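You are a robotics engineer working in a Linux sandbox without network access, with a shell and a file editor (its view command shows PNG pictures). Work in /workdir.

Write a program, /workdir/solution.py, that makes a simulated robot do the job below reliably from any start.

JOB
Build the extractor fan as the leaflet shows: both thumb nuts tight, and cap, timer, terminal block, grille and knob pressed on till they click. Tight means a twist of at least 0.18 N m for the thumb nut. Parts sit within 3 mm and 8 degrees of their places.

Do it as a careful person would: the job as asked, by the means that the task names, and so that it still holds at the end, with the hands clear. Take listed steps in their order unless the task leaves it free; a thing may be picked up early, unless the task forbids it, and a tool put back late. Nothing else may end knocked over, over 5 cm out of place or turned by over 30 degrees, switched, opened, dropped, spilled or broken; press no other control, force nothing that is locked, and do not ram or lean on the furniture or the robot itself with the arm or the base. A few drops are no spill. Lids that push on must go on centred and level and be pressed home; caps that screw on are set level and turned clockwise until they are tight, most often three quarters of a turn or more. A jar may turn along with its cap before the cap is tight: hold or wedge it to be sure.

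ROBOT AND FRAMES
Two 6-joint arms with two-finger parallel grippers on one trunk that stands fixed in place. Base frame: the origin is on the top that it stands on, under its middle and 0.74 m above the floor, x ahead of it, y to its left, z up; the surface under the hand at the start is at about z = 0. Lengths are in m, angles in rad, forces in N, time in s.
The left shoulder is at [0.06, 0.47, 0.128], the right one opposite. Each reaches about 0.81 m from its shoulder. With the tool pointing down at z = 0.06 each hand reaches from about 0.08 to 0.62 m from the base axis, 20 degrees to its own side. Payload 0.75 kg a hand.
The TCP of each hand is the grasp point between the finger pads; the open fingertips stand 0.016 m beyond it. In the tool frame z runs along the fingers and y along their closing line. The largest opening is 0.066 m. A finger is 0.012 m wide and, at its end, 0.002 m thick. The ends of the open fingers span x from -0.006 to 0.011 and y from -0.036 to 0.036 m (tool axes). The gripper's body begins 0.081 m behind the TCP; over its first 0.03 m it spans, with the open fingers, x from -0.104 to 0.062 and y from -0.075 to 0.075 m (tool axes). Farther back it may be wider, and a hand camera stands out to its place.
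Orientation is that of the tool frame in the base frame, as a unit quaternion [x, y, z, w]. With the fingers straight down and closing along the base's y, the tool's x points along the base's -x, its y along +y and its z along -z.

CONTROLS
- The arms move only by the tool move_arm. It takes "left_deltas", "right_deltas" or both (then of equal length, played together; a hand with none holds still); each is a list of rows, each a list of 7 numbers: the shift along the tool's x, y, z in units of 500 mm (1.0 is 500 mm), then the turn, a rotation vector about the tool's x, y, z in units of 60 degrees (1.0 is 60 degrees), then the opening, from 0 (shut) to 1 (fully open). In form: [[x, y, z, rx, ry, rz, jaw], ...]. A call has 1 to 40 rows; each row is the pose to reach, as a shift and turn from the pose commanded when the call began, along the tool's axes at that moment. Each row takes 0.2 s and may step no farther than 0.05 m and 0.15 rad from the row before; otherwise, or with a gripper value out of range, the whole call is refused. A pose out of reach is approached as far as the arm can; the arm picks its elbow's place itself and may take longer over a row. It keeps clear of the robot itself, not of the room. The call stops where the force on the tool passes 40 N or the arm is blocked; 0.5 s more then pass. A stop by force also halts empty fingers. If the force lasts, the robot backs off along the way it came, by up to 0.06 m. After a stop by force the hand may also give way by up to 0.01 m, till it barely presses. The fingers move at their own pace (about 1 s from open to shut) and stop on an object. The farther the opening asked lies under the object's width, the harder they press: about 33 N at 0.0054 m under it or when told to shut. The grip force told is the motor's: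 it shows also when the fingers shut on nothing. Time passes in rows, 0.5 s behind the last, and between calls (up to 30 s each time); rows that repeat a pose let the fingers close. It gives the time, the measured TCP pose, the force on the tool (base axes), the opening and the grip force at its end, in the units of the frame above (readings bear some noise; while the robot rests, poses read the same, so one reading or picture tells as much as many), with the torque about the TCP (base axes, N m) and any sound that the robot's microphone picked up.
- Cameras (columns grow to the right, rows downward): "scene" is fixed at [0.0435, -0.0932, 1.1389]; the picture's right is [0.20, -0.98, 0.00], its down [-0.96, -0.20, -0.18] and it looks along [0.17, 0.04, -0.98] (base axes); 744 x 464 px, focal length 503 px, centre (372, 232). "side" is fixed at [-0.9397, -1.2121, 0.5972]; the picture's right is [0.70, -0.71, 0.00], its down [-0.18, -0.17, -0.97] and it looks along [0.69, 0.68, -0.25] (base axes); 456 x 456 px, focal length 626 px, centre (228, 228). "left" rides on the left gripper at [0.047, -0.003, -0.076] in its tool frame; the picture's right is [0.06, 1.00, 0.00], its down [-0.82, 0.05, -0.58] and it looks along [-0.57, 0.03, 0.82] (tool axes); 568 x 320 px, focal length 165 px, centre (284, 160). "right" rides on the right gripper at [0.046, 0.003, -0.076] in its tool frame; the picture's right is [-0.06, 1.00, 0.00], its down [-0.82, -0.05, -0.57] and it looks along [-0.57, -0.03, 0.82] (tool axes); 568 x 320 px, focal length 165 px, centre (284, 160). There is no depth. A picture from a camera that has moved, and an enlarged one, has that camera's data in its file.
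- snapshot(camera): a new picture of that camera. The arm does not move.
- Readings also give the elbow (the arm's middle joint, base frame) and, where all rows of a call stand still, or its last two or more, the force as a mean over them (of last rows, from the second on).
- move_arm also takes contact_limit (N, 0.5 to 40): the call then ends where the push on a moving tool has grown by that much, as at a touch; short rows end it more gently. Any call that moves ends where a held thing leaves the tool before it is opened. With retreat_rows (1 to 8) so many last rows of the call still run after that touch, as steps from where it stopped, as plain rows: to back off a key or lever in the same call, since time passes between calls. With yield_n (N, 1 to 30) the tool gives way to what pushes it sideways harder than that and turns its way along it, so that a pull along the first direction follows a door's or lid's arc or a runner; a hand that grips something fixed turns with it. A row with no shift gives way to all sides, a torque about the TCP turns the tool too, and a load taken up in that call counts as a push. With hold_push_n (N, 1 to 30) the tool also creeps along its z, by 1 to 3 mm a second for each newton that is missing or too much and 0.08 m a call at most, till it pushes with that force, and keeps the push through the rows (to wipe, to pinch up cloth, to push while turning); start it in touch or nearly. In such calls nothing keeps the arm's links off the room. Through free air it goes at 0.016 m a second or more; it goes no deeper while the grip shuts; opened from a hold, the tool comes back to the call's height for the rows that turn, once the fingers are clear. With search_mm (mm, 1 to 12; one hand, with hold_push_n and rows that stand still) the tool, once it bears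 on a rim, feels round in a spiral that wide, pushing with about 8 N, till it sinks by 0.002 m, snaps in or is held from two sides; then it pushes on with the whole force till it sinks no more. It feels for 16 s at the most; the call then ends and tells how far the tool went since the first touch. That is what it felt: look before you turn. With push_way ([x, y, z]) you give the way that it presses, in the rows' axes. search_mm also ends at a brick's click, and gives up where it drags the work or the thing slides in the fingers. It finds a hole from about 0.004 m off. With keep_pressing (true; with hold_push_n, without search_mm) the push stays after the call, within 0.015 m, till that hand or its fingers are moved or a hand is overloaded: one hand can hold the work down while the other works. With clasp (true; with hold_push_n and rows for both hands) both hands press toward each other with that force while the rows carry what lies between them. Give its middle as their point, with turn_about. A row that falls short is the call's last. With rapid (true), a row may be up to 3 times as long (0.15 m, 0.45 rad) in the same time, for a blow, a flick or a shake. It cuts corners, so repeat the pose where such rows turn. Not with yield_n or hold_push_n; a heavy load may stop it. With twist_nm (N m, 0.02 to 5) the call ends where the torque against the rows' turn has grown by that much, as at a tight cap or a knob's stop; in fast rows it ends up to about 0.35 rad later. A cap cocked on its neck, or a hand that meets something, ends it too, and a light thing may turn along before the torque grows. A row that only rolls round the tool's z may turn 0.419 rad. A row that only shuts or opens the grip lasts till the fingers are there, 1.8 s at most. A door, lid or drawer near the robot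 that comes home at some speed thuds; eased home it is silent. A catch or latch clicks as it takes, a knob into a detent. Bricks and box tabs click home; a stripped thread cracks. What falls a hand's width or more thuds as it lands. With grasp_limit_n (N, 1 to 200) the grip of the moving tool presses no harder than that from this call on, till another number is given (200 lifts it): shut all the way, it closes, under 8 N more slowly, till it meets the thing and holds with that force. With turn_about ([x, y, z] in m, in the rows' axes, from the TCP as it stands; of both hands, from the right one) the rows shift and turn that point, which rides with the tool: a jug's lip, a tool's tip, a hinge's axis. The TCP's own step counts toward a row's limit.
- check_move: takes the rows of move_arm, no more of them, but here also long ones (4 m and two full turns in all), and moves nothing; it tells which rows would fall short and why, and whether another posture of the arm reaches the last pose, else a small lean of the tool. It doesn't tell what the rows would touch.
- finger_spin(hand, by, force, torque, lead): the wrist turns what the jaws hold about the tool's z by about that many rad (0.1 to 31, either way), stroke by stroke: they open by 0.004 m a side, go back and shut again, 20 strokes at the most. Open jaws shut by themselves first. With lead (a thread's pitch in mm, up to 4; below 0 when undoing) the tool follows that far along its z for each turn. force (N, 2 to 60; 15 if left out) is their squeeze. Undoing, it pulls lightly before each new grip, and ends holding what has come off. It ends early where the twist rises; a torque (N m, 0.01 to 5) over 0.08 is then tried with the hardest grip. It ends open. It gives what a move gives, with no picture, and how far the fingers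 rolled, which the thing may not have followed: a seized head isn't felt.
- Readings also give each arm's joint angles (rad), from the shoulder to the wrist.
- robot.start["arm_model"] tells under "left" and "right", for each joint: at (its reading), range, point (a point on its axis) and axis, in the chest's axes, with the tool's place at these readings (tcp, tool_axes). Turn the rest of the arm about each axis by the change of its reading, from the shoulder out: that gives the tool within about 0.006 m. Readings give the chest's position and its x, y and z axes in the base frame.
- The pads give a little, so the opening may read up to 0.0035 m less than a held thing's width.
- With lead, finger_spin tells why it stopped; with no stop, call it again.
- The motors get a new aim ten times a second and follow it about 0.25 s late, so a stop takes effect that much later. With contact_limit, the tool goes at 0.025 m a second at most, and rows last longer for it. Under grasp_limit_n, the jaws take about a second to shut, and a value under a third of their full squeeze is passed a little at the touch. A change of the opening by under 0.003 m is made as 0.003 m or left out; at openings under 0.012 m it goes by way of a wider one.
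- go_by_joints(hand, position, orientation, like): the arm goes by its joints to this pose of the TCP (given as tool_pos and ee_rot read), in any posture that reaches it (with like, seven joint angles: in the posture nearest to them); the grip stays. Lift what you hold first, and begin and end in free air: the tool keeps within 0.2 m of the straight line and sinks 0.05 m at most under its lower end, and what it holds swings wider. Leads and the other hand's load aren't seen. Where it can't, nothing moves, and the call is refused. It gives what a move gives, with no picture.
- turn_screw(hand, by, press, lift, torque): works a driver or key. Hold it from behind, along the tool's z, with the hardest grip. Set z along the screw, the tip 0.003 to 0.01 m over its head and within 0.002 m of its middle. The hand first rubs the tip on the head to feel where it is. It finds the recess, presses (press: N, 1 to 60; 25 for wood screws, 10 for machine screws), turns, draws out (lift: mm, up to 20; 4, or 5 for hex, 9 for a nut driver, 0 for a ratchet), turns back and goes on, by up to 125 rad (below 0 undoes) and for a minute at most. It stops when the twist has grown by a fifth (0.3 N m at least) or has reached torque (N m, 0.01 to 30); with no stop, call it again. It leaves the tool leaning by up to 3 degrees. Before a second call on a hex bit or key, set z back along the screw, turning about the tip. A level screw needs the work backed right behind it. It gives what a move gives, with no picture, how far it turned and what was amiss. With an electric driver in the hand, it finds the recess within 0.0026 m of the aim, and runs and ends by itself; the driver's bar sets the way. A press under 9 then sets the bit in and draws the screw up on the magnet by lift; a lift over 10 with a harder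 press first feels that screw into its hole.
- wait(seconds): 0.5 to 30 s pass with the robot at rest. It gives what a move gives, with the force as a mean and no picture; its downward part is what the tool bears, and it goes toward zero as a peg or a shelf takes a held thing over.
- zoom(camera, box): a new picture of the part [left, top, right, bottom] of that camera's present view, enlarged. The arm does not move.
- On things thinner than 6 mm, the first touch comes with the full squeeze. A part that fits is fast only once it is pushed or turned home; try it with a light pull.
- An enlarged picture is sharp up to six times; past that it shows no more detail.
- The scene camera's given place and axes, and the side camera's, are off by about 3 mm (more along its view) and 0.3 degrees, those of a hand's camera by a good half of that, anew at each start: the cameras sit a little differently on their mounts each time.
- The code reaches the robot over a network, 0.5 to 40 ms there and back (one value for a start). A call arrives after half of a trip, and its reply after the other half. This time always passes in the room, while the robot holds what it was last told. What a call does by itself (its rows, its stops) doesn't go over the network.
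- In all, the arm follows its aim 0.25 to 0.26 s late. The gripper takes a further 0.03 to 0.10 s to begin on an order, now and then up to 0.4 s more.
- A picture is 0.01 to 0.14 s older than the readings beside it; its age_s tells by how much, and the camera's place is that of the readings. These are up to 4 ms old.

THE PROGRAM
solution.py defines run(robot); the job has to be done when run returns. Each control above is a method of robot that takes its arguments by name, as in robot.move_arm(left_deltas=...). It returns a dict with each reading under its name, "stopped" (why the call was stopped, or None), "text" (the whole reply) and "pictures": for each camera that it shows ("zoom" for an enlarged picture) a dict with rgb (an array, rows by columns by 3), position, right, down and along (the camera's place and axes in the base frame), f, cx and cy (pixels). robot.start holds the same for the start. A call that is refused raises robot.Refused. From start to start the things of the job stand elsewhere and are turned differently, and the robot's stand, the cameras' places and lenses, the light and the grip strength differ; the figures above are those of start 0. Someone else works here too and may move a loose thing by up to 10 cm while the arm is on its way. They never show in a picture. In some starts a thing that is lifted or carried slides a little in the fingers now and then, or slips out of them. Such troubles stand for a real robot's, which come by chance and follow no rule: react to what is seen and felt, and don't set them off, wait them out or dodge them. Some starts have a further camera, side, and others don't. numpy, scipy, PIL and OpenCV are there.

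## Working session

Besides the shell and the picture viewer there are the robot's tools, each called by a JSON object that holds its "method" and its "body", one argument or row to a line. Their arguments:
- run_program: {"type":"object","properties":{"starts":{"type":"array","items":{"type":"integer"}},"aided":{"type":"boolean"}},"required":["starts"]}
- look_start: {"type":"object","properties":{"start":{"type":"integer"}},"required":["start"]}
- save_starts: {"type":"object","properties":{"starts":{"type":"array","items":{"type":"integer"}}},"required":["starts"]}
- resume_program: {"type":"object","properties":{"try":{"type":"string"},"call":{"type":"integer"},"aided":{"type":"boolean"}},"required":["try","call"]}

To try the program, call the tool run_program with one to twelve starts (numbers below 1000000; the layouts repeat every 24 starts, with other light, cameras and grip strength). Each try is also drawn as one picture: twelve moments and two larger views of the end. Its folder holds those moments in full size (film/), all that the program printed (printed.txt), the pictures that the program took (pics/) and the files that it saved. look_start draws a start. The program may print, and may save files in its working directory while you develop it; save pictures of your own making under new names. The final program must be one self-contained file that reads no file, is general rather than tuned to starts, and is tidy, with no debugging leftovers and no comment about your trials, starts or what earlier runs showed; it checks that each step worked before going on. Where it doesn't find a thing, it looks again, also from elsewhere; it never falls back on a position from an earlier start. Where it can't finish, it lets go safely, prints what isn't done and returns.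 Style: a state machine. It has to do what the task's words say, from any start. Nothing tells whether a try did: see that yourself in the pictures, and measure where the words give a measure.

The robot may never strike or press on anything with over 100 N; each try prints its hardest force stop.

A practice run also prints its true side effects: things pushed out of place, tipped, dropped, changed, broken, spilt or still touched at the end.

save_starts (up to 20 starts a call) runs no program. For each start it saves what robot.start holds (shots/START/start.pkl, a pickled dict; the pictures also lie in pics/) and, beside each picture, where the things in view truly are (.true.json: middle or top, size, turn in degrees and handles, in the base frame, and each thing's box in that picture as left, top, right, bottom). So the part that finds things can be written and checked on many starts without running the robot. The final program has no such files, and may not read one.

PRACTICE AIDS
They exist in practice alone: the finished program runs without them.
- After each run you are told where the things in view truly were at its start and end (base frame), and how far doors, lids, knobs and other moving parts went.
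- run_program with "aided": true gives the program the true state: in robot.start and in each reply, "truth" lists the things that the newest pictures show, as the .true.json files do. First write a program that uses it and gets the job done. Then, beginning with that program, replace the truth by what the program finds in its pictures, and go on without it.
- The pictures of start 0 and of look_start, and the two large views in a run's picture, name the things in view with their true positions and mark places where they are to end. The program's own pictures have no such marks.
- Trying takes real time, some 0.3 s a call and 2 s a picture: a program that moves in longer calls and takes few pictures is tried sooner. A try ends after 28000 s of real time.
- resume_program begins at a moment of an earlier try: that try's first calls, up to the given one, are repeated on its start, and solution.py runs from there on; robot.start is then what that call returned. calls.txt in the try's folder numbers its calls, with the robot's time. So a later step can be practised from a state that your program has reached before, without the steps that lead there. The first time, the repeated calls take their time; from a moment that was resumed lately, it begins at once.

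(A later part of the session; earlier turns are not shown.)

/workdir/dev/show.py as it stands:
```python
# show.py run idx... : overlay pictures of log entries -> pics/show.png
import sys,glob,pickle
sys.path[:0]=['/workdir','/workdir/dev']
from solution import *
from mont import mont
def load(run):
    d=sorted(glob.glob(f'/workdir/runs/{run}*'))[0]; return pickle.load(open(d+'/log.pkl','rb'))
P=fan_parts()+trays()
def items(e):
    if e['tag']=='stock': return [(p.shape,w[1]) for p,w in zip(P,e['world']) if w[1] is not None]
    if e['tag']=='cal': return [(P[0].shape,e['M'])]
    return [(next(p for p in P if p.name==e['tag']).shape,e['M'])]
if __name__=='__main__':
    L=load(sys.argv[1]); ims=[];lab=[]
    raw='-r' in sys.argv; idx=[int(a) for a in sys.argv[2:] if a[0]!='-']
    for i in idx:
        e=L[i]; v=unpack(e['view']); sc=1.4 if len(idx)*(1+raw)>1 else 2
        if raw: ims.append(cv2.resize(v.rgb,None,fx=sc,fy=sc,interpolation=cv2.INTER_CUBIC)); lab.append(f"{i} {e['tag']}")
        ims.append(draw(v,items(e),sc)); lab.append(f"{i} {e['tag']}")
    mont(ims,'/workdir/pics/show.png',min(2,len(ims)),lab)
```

```bash
cd /workdir; cat src/e_parts.py; cat dev/ed.py dev/st.py dev/trace.py
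```

```text
# ---------------------------------------------------------------- what is known of the things

QUARTER_X, QUARTER_Y = turn([np.pi / 2, 0, 0]), turn([0, np.pi / 2, 0])


class Part:
    """A thing, and where it is: on the table, in a hand or on another part (sizes are given in mm).

    pinch, width: the point at which it is gripped, and how wide it is there.
    on, seat: the part that takes it, and its place on that part.
    entry: how far above its seat it meets its socket or shaft.
    short: how far above its seat the fingers let it go.
    sides: in how many turns about its height it looks alike (0: it is round)."""

    def __init__(self, name, shape, colour, size, pinch, width=None, on=None, seat=(0, 0, 0), entry=0, short=0,
                 sides=0, clicks=False, soft=False):
        self.name, self.shape, self.colour, self.size = name, shape, colour, np.array(size) * MM
        self.pinch, self.width = np.array(pinch) * MM, (width or size[0]) * MM
        self.on, self.seat, self.entry, self.short = on, np.array(seat) * MM, entry * MM, short * MM
        self.sides, self.clicks, self.soft = sides, clicks, soft
        self.host, self.local = None, None
        self.fast = False       # it has clicked home, or is screwed tight
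        self.upset = False      # it has been lost from sight, so it may have fallen over
        self.ruled_out = []     # places where it seemed to be, but was not

    @property
    def pose(self):
        return self.local if self.host is None else self.host.pose @ self.local

    @property
    def known(self):
        return self.local is not None and getattr(self.host, 'known', True)

    def put(self, pose, host=None):
        self.host, self.local = host, pose if host is None else inv(host.pose) @ pose

    def lose(self):
        self.host = self.local = None
        self.upset = True

    @property
    def middle(self):
        return apply(self.pose, self.size * UP / 2)

    def corners(self, margin=0., pose=None):
        signs = np.array(list(itertools.product((-1, 1), repeat=3)))
        return apply(self.pose if pose is None else pose, signs * (self.size / 2 + margin) + self.size * UP / 2)

    def footprint(self, margin):
        """Points all over the ground that it covers, in its own frame."""
        x, y = (np.linspace(-half, half, int(half / .005)) for half in self.size[:2] / 2 + margin)
        return np.array(list(itertools.product(x, y, [0.])))

    def on_seat(self):
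        """Whether it has entered its socket or shaft, if not all the way."""
        local = inv(self.on.pose) @ self.pose
        *aside, height = local[:3, 3] - self.seat
        turned = abs(wrapped(yaw_of(local) * self.sides)) / max(self.sides, 1)
        return norm(aside) < .0025 and max(tilt_of(local), turned) < 7 * DEG and height < self.entry

    def distances(self, points, limit):
        """How far these points are from the part, up to limit."""
        local = apply(inv(self.pose), points)
        near = (np.abs(local - self.size * UP / 2) < self.size / 2 + limit).all(1)
        distances = np.full(len(points), limit)
        if near.any():
            distances[near] = np.minimum(self.shape.distance(local[near]), limit)
        return distances

    def resting(self, spot, axes):
        """The pose in which it rests on this spot, turned as these axes tell."""
        middle = spot + np.abs(axes[2]) @ self.size / 2 * UP
        return frame(axes, middle - axes[:, 2] * self.size[2] / 2)

    def attitudes(self):
        """The turns in which to look for it, in a list for each face that it may rest on."""
        if not self.sides:
            lying = [turn_z(yaw * DEG) @ QUARTER_X for yaw in range(0, 360, 20)]
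            return [[np.eye(3)], lying] if self.upset and self.size[0] < .05 else [[np.eye(3)]]
        leans = [np.eye(3), QUARTER_X, QUARTER_Y] if self.sides == 2 else [np.eye(3)]
        step = 15 if self.sides == 2 else 5
        return [[turn_z(yaw * DEG) @ lean for yaw in range(0, 360 // self.sides, step)] for lean in leans]


def fan_parts():
    """The fan's parts, in the leaflet's order."""
    plate = Part('back plate', plate_shape(), (144, 140, 128), (200, 160, 80), (28.3, -1, 26), 3, sides=1)
    motor = Part('motor', motor_shape(), (210, 202, 180), (42, 42, 51), (0, 0, 16),
                 on=plate, seat=(*AXIS, 6), entry=7.1)
    impeller = Part('impeller', impeller_shape(), (63, 62, 58), (92, 92, 19), (0, 0, 11), 26,
                    on=motor, seat=(0, 0, 24), entry=27)
    cap = Part('cap', cap_shape(), (206, 72, 62), (20, 20, 14), (0, 0, 8.5),
               on=motor, seat=(0, 0, 42.5), entry=8.5, clicks=True)
    terminal = Part('terminal block', terminal_shape(), (220, 125, 50), (24, 16, 28), (0, 0, 19),
                    on=plate, seat=(66, -33, 6), entry=8.1, sides=2, clicks=True)
    capacitor = Part('capacitor', capacitor_shape(), (220, 213, 193), (22, 22, 38), (0, 0, 26),
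                     on=plate, seat=(66, -2, 6), entry=10.2)
    timer = Part('timer', timer_shape(), (75, 120, 189), (26, 40, 32), (0, 0, 21),
                 on=plate, seat=(66, 43, 6), entry=8.1, sides=2, clicks=True)
    hood = Part('hood', hood_shape(), (240, 235, 215), (200, 160, 85), (52, 0, 72.5), 35.5,
                on=plate, seat=(0, 0, 6), entry=15, sides=1)
    nuts = [Part('thumb nut', add_nut(Shape(.5)), (75, 73, 68), (27, 27, 15), (0, 0, 10),
                 on=plate, seat=(*stud, 68), entry=12, short=5.5) for stud in STUDS]
    pad = Part('filter pad', pad_shape(), (80, 107, 151), (58, 58, 18), (0, 0, 13),
               on=hood, seat=(*AXIS, 60), entry=9, short=6, soft=True)
    knob = Part('knob', knob_shape(), (75, 168, 148), (22, 22, 14), (0, 0, 8.5),
                on=hood, seat=(*KNOB_SHAFT, 76), entry=9, clicks=True)
    grille = Part('grille', grille_shape(), (225, 220, 200), (76, 76, 35.5), (0, 0, 29.5), 29,
                  on=hood, seat=(*AXIS, 62), entry=7, clicks=True)
    return [plate, motor, impeller, cap, terminal, capacitor, timer, hood, *nuts, pad, knob, grille]


def trays():
    return [Part(name, tray_shape(length, colour), colour, (length, 250, 12), (0, 0, 4), sides=sides)
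            for name, length, colour, sides in (('green tray', 250, (101, 144, 104), 4),
                                                ('blue tray', 290, (100, 140, 180), 1))]


def surroundings():
    """The robot's own feet and mast, and the far end of the table, where the leaflet leans."""
    shape = Shape().lathe([(48, 0), (48, 40), (32, 40), (32, 600), (0, 600)], DARK, outlined=False)
    for y in (-470, 470):
        shape.lathe([(105, 0), (105, 30), (100, 30), (100, 190), (0, 190)], DARK, 60, y, outlined=False)
    for step in range(6):
        shape.box(720 + 30 * step, 0, 400, 1200, 0, 45 * (step + 1), DARK, edges='')
    part = Part('surroundings', shape, DARK, (2000, 2000, 600), (0, 0, 0))
    part.put(np.eye(4))
    return part


# ---------------------------------------------------------------- finding things

TABLE = (200, 185, 150)
CELL = .002
FIELD = np.stack(np.meshgrid(np.arange(.03, .55, CELL), np.arange(-.42, .62, CELL), 0., indexing='ij'), -1)[:, :, 0]


def tone(rgb):
    """Brightness and two colour ratios, all as logarithms."""
    log = np.log(np.asarray(rgb, 'f4') + 15)
    return np.stack([log.mean(-1), log[..., 0] - log[..., 1], log[..., 2] - log[..., 1]], -1)


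def likeness(tones, colour):
    wanted = tone(colour)
    spread = .05 + .22 * norm(wanted[1:])
    return np.exp(-.5 * np.square((tones - wanted) / [.45, spread, spread]).sum(-1))


def tint_of(view):
    """What the light and the camera add to each tone, judged by the table's top."""
    tones = tone(view.rgb[::4, ::4]).reshape(-1, 3) - tone(TABLE)
    table = tones[(np.abs(tones) < [.45, .12, .15]).all(1)]
    return np.median(table, 0) if len(table) > 200 else np.zeros(3)


def colour_match(view, part, pose):
    """How like the part's colour the picture is where the part would show."""
    corners = view.project(apply(pose, part.shape.points[::7]))
    inside = corners.mean(0) + np.vstack([share * (corners - corners.mean(0)) for share in (.3, .5, .7)])
    return np.percentile(likeness(tone(view.sample(inside, .7)) - tint_of(view), part.colour), 75)


def likely_spots(view, part, ground, count):
    """Where on the ground the picture shows a patch of the part's size and colour: (score, spot)."""
    sizes = np.sort(part.size)[1:] if part.sides == 2 else part.size[:2]
    inner = min(sizes) / 2 - .003
    outer = (norm(sizes) if part.sides else sizes[0]) / 2 + .003
    pixels = view.project(ground + (part.pinch[2] + .005) * UP)
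    rgb = view.sample(pixels, .7)
    seen = view.shows(pixels.reshape(-1, 2)).reshape(rgb.shape[:2])
    alike = (likeness(tone(rgb) - view.tint, part.colour) * seen).astype('f4')
    disc = cv2.getStructuringElement(cv2.MORPH_ELLIPSE, (2 * int(inner / CELL) + 1,) * 2)
    fill = cv2.filter2D(alike, -1, disc / disc.sum(), borderType=cv2.BORDER_CONSTANT)
    steps = []
    for way in (turn_z(k * np.pi / 6)[:2, 0] / CELL for k in range(12)):
        a, b = (np.roll(rgb, np.round(way * radius).astype(int), (0, 1)) for radius in (inner, outer))
        step = np.abs(a - b).sum(-1) / ((a + b).sum(-1) / 2 + 180)
        steps.append(step / (step + .06))
    score, spots = fill * np.sort(steps, 0)[:7].mean(0) ** 2, []
    for _ in range(count):
        cell = np.unravel_index(score.argmax(), score.shape)
        spots.append((score[cell], ground[cell]))
        score[norm(FIELD - FIELD[cell], axis=2) < outer] = 0
    return [(score, spot) for score, spot in spots if score > max(.015, .25 * spots[0][0])]


def recognise(view, part, spot, reach, others=()):
    """Fits of the part within about reach of this spot, one for each face that it may rest on.

    Returns a list of (score, pose), the best first."""
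    pixels, fits = reach * view.focal / norm(view.pose[:3, 3] - spot), []
    for turns in part.attitudes():
        guesses = []
        for axes in turns:
            pose = part.resting(spot, axes)
            score, shift = best_shift(view, part.shape, pose, pixels, others)
            height = spot[2] + part.size[2] / 2
            pixel = view.project([*spot[:2], height])
            change = view.at_height(pixel + shift, height) - view.at_height(pixel, height)
            guesses.append((score, frame(axes, pose[:3, 3] + change)))
        tries = [fit([view], part.shape, pose, (.01, .01, .002, .002, .002, .2), (8, 6, 4, 3, 2.5, 2.5), others)
                 for _, pose in best_first(guesses)[:2 if part.sides == 2 else 4]]
        fits.append(best_first([(score, pose) for pose, score, _ in tries])[0])
    return best_first(fits)


def search(view, part, ground, others=()):
    """The places where the picture may show the part: (score, pose), the best first."""
    count, reach = (2, .06) if part.size[0] > .1 else (5, .008)
    found = []
    for patch, spot in likely_spots(view, part, ground, count):
        score, pose = recognise(view, part, spot, reach, others)[0]
        found.append((score * np.sqrt(patch), pose))
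    return best_first(found)


def best_first(results):
    return sorted(results, key=lambda result: -result[0])


def sub(path,a,b,n=1):
    path='/workdir/'+path; s=open(path).read(); assert a in s,(path,a); open(path,'w').write(s.replace(a,b) if n==0 else s.replace(a,b,n))
def cut(path,a,b,new):
    "replace from the start of a up to the start of b"
    path='/workdir/'+path; s=open(path).read(); i=s.index(a); j=s.index(b,i+1); open(path,'w').write(s[:i]+new+s[j:])
import sys; sys.path[:0]=['/workdir/dev']
from show import *
import solution, builtins; print=builtins.print
class R0:
    class Refused(Exception): pass
def job(run,call,state=None):
    d=sorted(glob.glob(f'/workdir/runs/{run}*'))[0]; S,st=pickle.load(open(d+'/states.pkl','rb'))
    c=[s for s in S if s[0]==call and state in(None,s[1])][0]
    r=R0(); r.start=st; r.n=0; r.last={}; J=Job(r); restore(J,pickle.loads(c[2])); solution.JOB=J; return J


# ---- tracing, checkpoints
import traceback, io
RESUME=None
MAXCALLS,MAXTIME,T0=1700,4200,time.time()
class Proxy:
    def __init__(self,robot,n=0): self._r=robot; self.n=n; self.start=robot.start; self.Refused=robot.Refused; self.last=robot.start
    def __getattr__(self,k):
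        f=getattr(self._r,k)
        def g(**kw):
            self.n+=1
            if self.n>MAXCALLS or time.time()-T0>MAXTIME: print('CAPPED'); raise SystemExit
            r=f(**kw)
            if k not in('snapshot','zoom'):
                self.last=r
                extra=[l for l in r['text'].split('\n') if l and not l.startswith(('left_','right_','t:','chest','stops so far','left joints allow','right joints allow'))]
                if extra: print('    !',self.n,extra)
            return r
        return g
def wrap(cls,name):
    def deco(h):
        f=getattr(cls,name); setattr(cls,name,lambda *a,**k:h(f,*a,**k))
    return deco
_fit=fit; LAST=[]
def fit(views,shape,pose,*a,**k):
    r=_fit(views,shape,pose,*a,**k); LAST.append((views[0],r[0],r[1])); return r
def pack(view):
    d={k:v for k,v in view.__dict__.items() if k!='blurs'}; d['pose']=d['pose'].copy(); d['clear']=cv2.imencode('.png',d['clear'])[1] if d['clear'].ndim==2 and d['clear'].shape[1]>1 else d['clear']; d['rgb']=None if d['rgb'] is None else cv2.imencode('.jpg',d['rgb'],[1,97])[1]; return d
def unpack(d):
    v=unview(dict(d)); v.rgb=cv2.imdecode(d['rgb'],1); v.clear=cv2.imdecode(d['clear'],0); return v
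def world(J): return [(p.name,p.pose.copy() if p.known else None,'arm' if isinstance(p.host,Arm) else p.host and p.host.name) for p in J.parts+J.trays]
@wrap(Bench,'measure')
def _(f,J,arm,part,doubt,view=None):
    p0=part; part=J.face_of(part); before=part.pose.copy(); LAST.clear()
    try: f(J,arm,p0,doubt,view)
    finally:
        print('    see',len(LOG),part.name,' '.join('%.2f'%l[2] for l in LAST),mm(between(before,part.pose)))
        LOG.append(dict(tag=part.name,view=pack(LAST[0][0]),M=part.pose.copy(),before=before,world=world(J),doubt=doubt,i=J.parts.index(part)))
@wrap(Bench,'measure_load')
def _(f,J,arm,part):
    before=part.pose.copy(); LAST.clear()
    try: f(J,arm,part)
    finally:
        c=between(before,part.pose); T=arm.pose[:3,:3].T; pads=apply(arm.pose,PADS)
        print('    load',len(LOG),part.name,'%.2f (%.2f)'%(LAST[-1][2],max(l[2] for l in LAST[:-1])),mm(np.r_[T@(apply(part.pose@inv(before),pads)-pads),T@c[3:]]))
        LOG.append(dict(tag=part.name,view=pack(LAST[0][0]),M=part.pose.copy(),before=before,world=world(J),load=arm.pose,i=J.parts.index(part)))
@wrap(Bench,'identify')
def _(f,J,views,part,guesses=()):
    before=part.pose.copy(); w=world(J); r=f(J,views,part,guesses); fits=r[0]
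    print('    rec',len(LOG),part.name,len(views),[('%.2f'%s,'c%.2f'%colour_match(views[-1],part,p),p[2,:3].round(1).tolist()) for s,p in fits],mm(apply(fits[0][1],part.size*UP/2)-part.middle) if fits else '')
    LOG.append(dict(tag=part.name,view=pack(views[-1]),M=fits[0][1] if fits else before,before=before,world=w,rec=J.floor_of(part),i=J.parts.index(part)))
    return r
@wrap(Bench,'find')
def _(f,J,view,part):
    r=f(J,view,part)
    if hasattr(view,'tool'):
        print('    find',len(LOG),part.name,r and mm(part.middle)); LOG.append(dict(tag='stock',view=pack(view),world=world(J)))
    return r
MOVES=[]
@wrap(Arm,'send')
def _(f,A,aims,**k):
    d=dict(side=A.side,n=A.robot.n,aim0=A.aim.copy(),q0=A.joints.copy(),aims=np.array(aims),by=sys._getframe(2).f_code.co_name,up=sys._getframe(3).f_code.co_name,held=JOB.todo and JOB.part.host is A and JOB.part.name)
    try: f(A,aims,**k)
    finally: d.update(q1=A.joints.copy(),F=A.reply[A.side+'_contact_force'],T=A.reply[A.side+'_torque']); MOVES.append(d)
@wrap(Arm,'creep')
def _(f,A,pose,*a):
    f(A,pose,*a); MOVES[-1].update(goal=A.joints_for(pose),err=between(pose,A.pose)); CREEPS.append('%.1f'%(norm(between(pose,A.pose)[:2])/MM))
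CREEPS=[]
@wrap(Bench,'take_stock')
def _(f,J,view):
    w=world(J); d=pack(view); f(J,view); w2=world(J)
    print('    stock',len(LOG),[(n,None if b is None else mm(b[:2,3]).round().tolist()) for (n,a,_),(_,b,_) in zip(w,w2) if b is None or a is not None and np.abs(a-b).max()>1e-6]); LOG.append(dict(tag='stock',view=d,world=w2,was=w))
@wrap(Arm,'calibrate')
def _(f,A,s,*a):
    r=f(A,s,*a); LOG.append(dict(tag='cal',view=pack(LAST[-1][0]),M=LAST[-1][1],score=LAST[-1][2],sight=s[-1],side=A.side))
    if len(s)>=7: print('    cal',r[1].round(1),mm(between(a[0],r[0])))
    return r
def rel(A):
    p=JOB.part
    if p.host is A and p.on and JOB.spot is None: return mm(np.r_[(p.pose[:3,3]-apply(p.on.pose,p.seat))])
    return ''
@wrap(Arm,'settle')
def _(f,A,pose,*a):
    CREEPS.clear(); r=f(A,pose,*a); print('    settle',' '.join(CREEPS),mm(between(pose,A.pose))); return r
@wrap(Arm,'push')
def _(f,A,d,F):
    p=A.pose; f(A,d,F); print('    push %.1f %g'%(d/MM,F),mm(between(p,A.pose)),rel(A),A.reply[A.side+'_contact_force'])
@wrap(Arm,'twist')
def _(f,A,a):
    r=f(A,a); OUT.write(' %.2f'%r); return r
@wrap(Arm,'regain_aim')
def _(f,A):
    f(A); print('    regain',((A.joints-A.aim-A.sag(A.joints))*1e3).round(1))
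@wrap(Arm,'grip')
def _(f,A,o,*a):
    f(A,o,*a)
    if o==0: print('    grip',A.opening,A.reply[A.side+'_finger_force'])
def snapshot(J):
    idx=lambda x:None if x is None else x.side if isinstance(x,Arm) else J.parts.index(x)
    return dict(arms=[{k:getattr(a,k) for k in('flaws','jaw','aim','heading','astray','mount','reply','told','joints','opening','sounds','shunned')}|{'reply':{k:v for k,v in a.reply.items() if k not in('pictures','truth')},'wide':pack(a.wide)|{'rgb':None}} for a in J.arms],
      parts=[(idx(p.host),p.local,p.ruled_out,p.fast,p.upset) for p in J.parts+J.trays],todo=[idx(p) for p in J.todo],cal=[a.side for a in J.calibrated],arm=J.arm.side,eye=J.eye.side,scene=pack(J.scene)|{'rgb':None},
      rest={k:v for k,v in J.__dict__.items() if isinstance(v,(int,float,bool,str,np.ndarray,type(None)))})
def restore(J,S):
    get=lambda x:None if x is None else getattr(J,x) if isinstance(x,str) else J.parts[x]
    for a,d in zip(J.arms,S['arms']): a.__dict__.update(d); a.wide=unview(d['wide'])
    for p,(h,l,r,*x) in zip(J.parts+J.trays,S['parts']): p.host,p.local,p.ruled_out,p.fast,p.upset=get(h),l,r,bool(x and x[0]),bool(x[1:] and x[1])
    J.todo=[get(i) for i in S['todo']]; J.calibrated=[get(s) for s in S['cal']]; J.arm=get(S['arm']); J.eye=get(S.get('eye',S['arm'])); J.scene=unview(S['scene']); J.__dict__.update(S['rest'])
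    for n in J.nuts:
        if n not in J.todo: J.merge_into_hood(n)
    if J.held_width is None: J.held_width=J.arm.opening
STATES=[]
def _state(name):
    @wrap(Job,name)
    def _(f,J):
        print('[%d] %s %s t=%d'%(J.robot.n,name,J.todo[0].name if J.todo else '',J.robot.last.get('t',0))); STATES.append((J.robot.n,name,pickle.dumps(snapshot(J))))
        return f(J)
for _n in 'survey learn_left learn_right place_plate inspect find_top plan pick relay mount steady tighten press check recover finish sweep give_up'.split():
    if hasattr(Job,_n): _state(_n)
def run(robot):
    global JOB
    try:
        if RESUME:
            n,name,S,start=pickle.loads(RESUME); px=Proxy(robot,n); px.start=start; JOB=Job(px); restore(JOB,pickle.loads(S)); JOB.run(getattr(JOB,name))
        else:
            JOB=Job(Proxy(robot)); JOB.run(JOB.survey)
    except SystemExit: pass
    except Exception: traceback.print_exc(file=sys.stdout)
    finally:
        save(); pickle.dump(MOVES,open('moves.pkl','wb')); st=dict(JOB.robot.start); st['pictures']={k:{**v,'rgb':v['rgb']*0} for k,v in st['pictures'].items()}; pickle.dump((STATES,st),open('states.pkl','wb'))
        import builtins; open('trace.txt','w').write(OUT.getvalue()); builtins.print('\n'.join(l for l in OUT.getvalue().split('\n') if not l.startswith((' ','[')) and 'in place' not in l)[-700:],'left:',[p.name for p in JOB.todo])
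import sys
OUT=io.StringIO()
_print=print
def print(*a,**k): _print(*a,file=OUT)
traceback.print_exc=lambda file=None:OUT.write(traceback.format_exc()+'CRASH\n')
```

```bash
cd /workdir; grep -h -m3 -B3 -A3 "robot's body" runs/032_start12/trace.txt | cut -c1-420; echo; grep -h -m2 -B3 -A3 "robot's body" runs/032_start18/trace.txt | cut -c1-420; echo; cat runs/*/trace.txt | grep '^    !' | sed -e 's/^    ! [0-9]* //' -e 's/[0-9.]\+/N/g' | cut -c1-200 | sort | uniq -c | sort -rn | head -30; grep -l check_move -r --include=*.py . | head
```

```text
[820] survey knob t=1438
    stock 188 [('thumb nut', None), ('thumb nut', None)]
[822] inspect knob t=1443
    ! 824 ["left hand out of reach, approached as far as the arm can: row 2 (row 2: the arm would meet the robot's body; short by 0.018 m and 0.0 rad)"]
knob: a pose is out of reach
[824] recover knob t=1449
[824] survey knob t=1449
    regain [-0.9  8.6  7.8 -2.3 -4.3 -2.5]
    stock 189 [('thumb nut', None), ('thumb nut', None)]
[829] inspect knob t=1457
    ! 831 ["left hand out of reach, approached as far as the arm can: row 3 (row 3: the arm would meet the robot's body; short by 0.018 m and 0.0 rad)"]
knob: a pose is out of reach
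[831] recover knob t=1464
[831] survey knob t=1464
    regain [-0.8  8.   6.2 -4.3 -4.1 -4.4]
    stock 190 [('thumb nut', None), ('thumb nut', None)]
[836] inspect knob t=1472
    ! 838 ["left hand out of reach, approached as far as the arm can: row 3 (row 3: the arm would meet the robot's body; short by 0.018 m and 0.0 rad)"]
knob: a pose is out of reach
[838] recover knob t=1479
[838] survey knob t=1479

    see 162 hood 0.92 [ 0.2 -0.1  0.1 -0.  -0.   0.1]
    see 163 thumb nut 0.74 [-0.5 -0.2 -0.2 -0.5 -0.3  0.1]
[656] steady thumb nut t=1073
    ! 663 ["right hand out of reach, approached as far as the arm can: row 2 (row 2: the arm would meet the robot's body; short by 0.003 m and 0.0 rad)"]
thumb nut: a pose is out of reach
[663] recover thumb nut t=1093
[665] survey thumb nut t=1095
--
    see 166 hood 0.88 [ 0.3  0.   0.2  0.  -0.  -0. ]
    see 167 thumb nut 0.77 [ 0.1 -0.2 -0.5 -0.9 -0.9  0.7]
[677] steady thumb nut t=1117
    ! 684 ["right hand out of reach, approached as far as the arm can: row 4 (row 4: the arm would meet the robot's body; short by 0.003 m and 0.0 rad)"]
thumb nut: a pose is out of reach
[684] recover thumb nut t=1137
[686] survey thumb nut t=1139

    129 ['heard: snap']
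     47 ["right joints allow a turn about the tool's z of: [N, -N]"]
     46 ["left hand out of reach, approached as far as the arm can: row N (row N: the arm would meet the robot's body; short by N m and N rad)"]
     25 ['stops so far: N, the hardest at N N']
     19 ["left joints allow a turn about the tool's z of: [N, -N]"]
     12 ["right hand out of reach, approached as far as the arm can: row N (row N: the arm would meet the robot's body; short by N m and N rad)"]
      7 ['stopped in row N (left hand): the held thing left the tool; the commanded pose is now the measured one']
      4 ['stops so far: N, the hardest at N N', 'stopped in row N (right hand): the force on the tool passed its limit at N N (the readings are from after the stop); the commanded pose is now the measured one
      4 ['stopped in row N (right hand): the force on the tool passed its limit at N N (the readings are from after the stop); the commanded pose is now the measured one']
      2 ['stopped in row N (right hand): the held thing left the tool; the commanded pose is now the measured one']
      2 ['fingers rolled: N', 'strokes: N']
      1 ['stops so far: N, the hardest at N N', 'stopped in row N (right hand): the held thing left the tool; the commanded pose is now the measured one']
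      1 ['stopped in row N (left hand): the force on the tool passed its limit at N N (the readings are from after the stop); the commanded pose is now the measured one']
      1 ['fingers rolled: N', 'strokes: N', 'stopped: the grip shut on nothing']
      1 ['fingers rolled: N', 'strokes: N', 'stopped: the arm has no room for the strokes']
./runs/003_start0/solution.py
./runs/030_start12/solution.py
```

```bash
cd /workdir; cat dev/t33.py; cat dev/t32.py; cat dev/t39.py; cat dev/t37.py; cat dev/t38.py
```

```text
import sys; sys.path[:0]=['/workdir/dev']
from st import *
for d in sorted(glob.glob('runs/029*')+glob.glob('runs/031*')):
    run=d[5:]; M=pickle.load(open(d+'/moves.pkl','rb')); S,_=pickle.load(open(d+'/states.pkl','rb')); J=job(run,S[-1][0],S[-1][1]); best=(9,)
    out=''
    for m in M:
        A=getattr(J,m['side'])
        for q in [m['q1']]:
            pts=A.chain(q+A.flaws[:6])[2]; L=np.linspace(pts[2],pts[3],12); r=norm(L[:,:2],axis=1).min()
            if r<best[0]: best=(round(r,3),m['side'],m['by'],m['up'],m['n'])
        if m['up']=='steady' and m['by']=='push': P=A.pose_at(m['q1']); out+=f" {mm(P[:2,3]).round()} {P[:3,2].round(2)} r={r:.3f}"
    print(run,best,out)
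import sys; sys.path[:0]=['/workdir/dev']
from st import *
J=job('031_start3',670,'steady'); rng=np.random.default_rng(0); P0=J.plate.pose.copy()
for k in range(8):
  if k: J.plate.put(upright([.275+rng.uniform(-.03,.03),.095+rng.uniform(-.03,.03),0],np.pi+rng.uniform(-.25,.25)))
  out=f'{mm(J.plate.pose[:2,3])} {yaw_of(J.plate.pose)/DEG:.0f}'
  for seat in ((82,-62,74),(-82,62,74)):
    J.part.put(J.plate.pose@upright(np.array(seat)*MM),J.plate); t=time.time()
    arm=next((a for a in J.arms if J.screwing_poses(a)),None); pose=arm and J.steadying_pose(J.other(arm))
    if pose is None: out+=' | NONE %s'%(arm and arm.side); continue
    x,y,z=(apply(pose, hand_points(0.)) - J.part.middle).T
    out+=' | %s %s %s gap %d %.1fs'%(arm.side,mm(apply(inv(J.hood.pose),apply(pose,TIP)))[:2],pose[:3,2].round(2),1e3*(np.hypot(x, y) - np.interp(z, (.04, .06, .085), (.055, .09, .125))).min(),time.time()-t)
  print(out)
import sys; sys.path[:0]=['/workdir/dev']
from st import *
J=job('032_start12',822,'inspect'); p=J.part; A=J.left
for yaw in range(0,360,30):
  for lean in (-20,0,25,45):
    pose=hand_at(p.middle, yaw*DEG, lean * DEG) @ frame(None, (-.015, 0, -.071)); c=J.cost(A,pose,FULL_OPENING)
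    if A.reaches(pose): print(yaw,lean,A.joints_for(pose).round(2),round(A.strain(pose),1),c, mm(A.chain(A.joints_for(pose))[2][3]-A.shoulder))
for leans in ([0],[20,-20,25,-25,30,-30]):
  for c,g,o in J.grips(A,p,leans)[:6]: print('grip',round(c,1),A.joints_for(p.pose@g).round(2),mm(A.chain(A.joints_for(p.pose@g))[2][3]-A.shoulder))
# collect measure_load candidates for all logged views
import sys; sys.path[:0]=['/workdir/dev']
import core, pickle, glob, cv2, re, numpy as np
from core import *
def unpack(d):
    v=unview(dict(d)); v.rgb=cv2.imdecode(d['rgb'],1); v.clear=cv2.imdecode(d['clear'],0); return v
class A: pass
C=[]; _f=core.fit
def f2(*a,**k):
    r=_f(*a,**k); C.append((r[0],r[1],len(Edges(a[0][0],a[1],r[0])))); return r
core.fit=f2; OUT={}
for d in sorted(sum((glob.glob(f'runs/{a}*') for a in sys.argv[2:]),[])):
    L=pickle.load(open(d+'/log.pkl','rb')); P=fan_parts(); n=0; op={}; o=0
    for l in open(d+'/trace.txt'):
        w=l.split()
        if w[:1]==['grip']: o=float(w[1])
        if w[:1]==['load']: op[int(w[1])]=o
    for i,e in enumerate(L):
        if 'load' not in e or i not in op: continue
        p=P[e['i']]; a=A(); a.pose=e['load']; a.opening=op[i]; v=unpack(e['view']); a.look=lambda *x:v
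        p.put(e['before'],a); C.clear()
        try: Bench.measure_load(None,a,p)
        except Trouble: pass
        T=a.pose[:3,:3].T; pads=apply(a.pose,PADS)
        f=lambda M:mm(np.r_[T@(apply(M@inv(e['before']),pads)-pads),T@between(e['before'],M)[3:]])
        OUT[d[5:],i,p.name]=[(s,n,f(M),between(e['before'],M)[2]) for M,s,n in C]
pickle.dump(OUT,open(sys.argv[1],'wb'))
import pickle,numpy as np
C={**pickle.load(open('/tmp/c1.pkl','rb')),**pickle.load(open('/tmp/c2.pkl','rb'))}
for k in [('032_start1',83,'capacitor'),('031_start3',81,'capacitor'),('032_start27',83,'capacitor'),('032_start4',86,'timer'),('032_start12',47,'cap'),('031_start8',42,'motor'),('032_start4',47,'cap'),('032_start1',87,'capacitor')]:
    print(k)
    for s,n,c,dz in C[k]: print('    %.2f %d'%(s,n),c[[0,1,2,4]])
```

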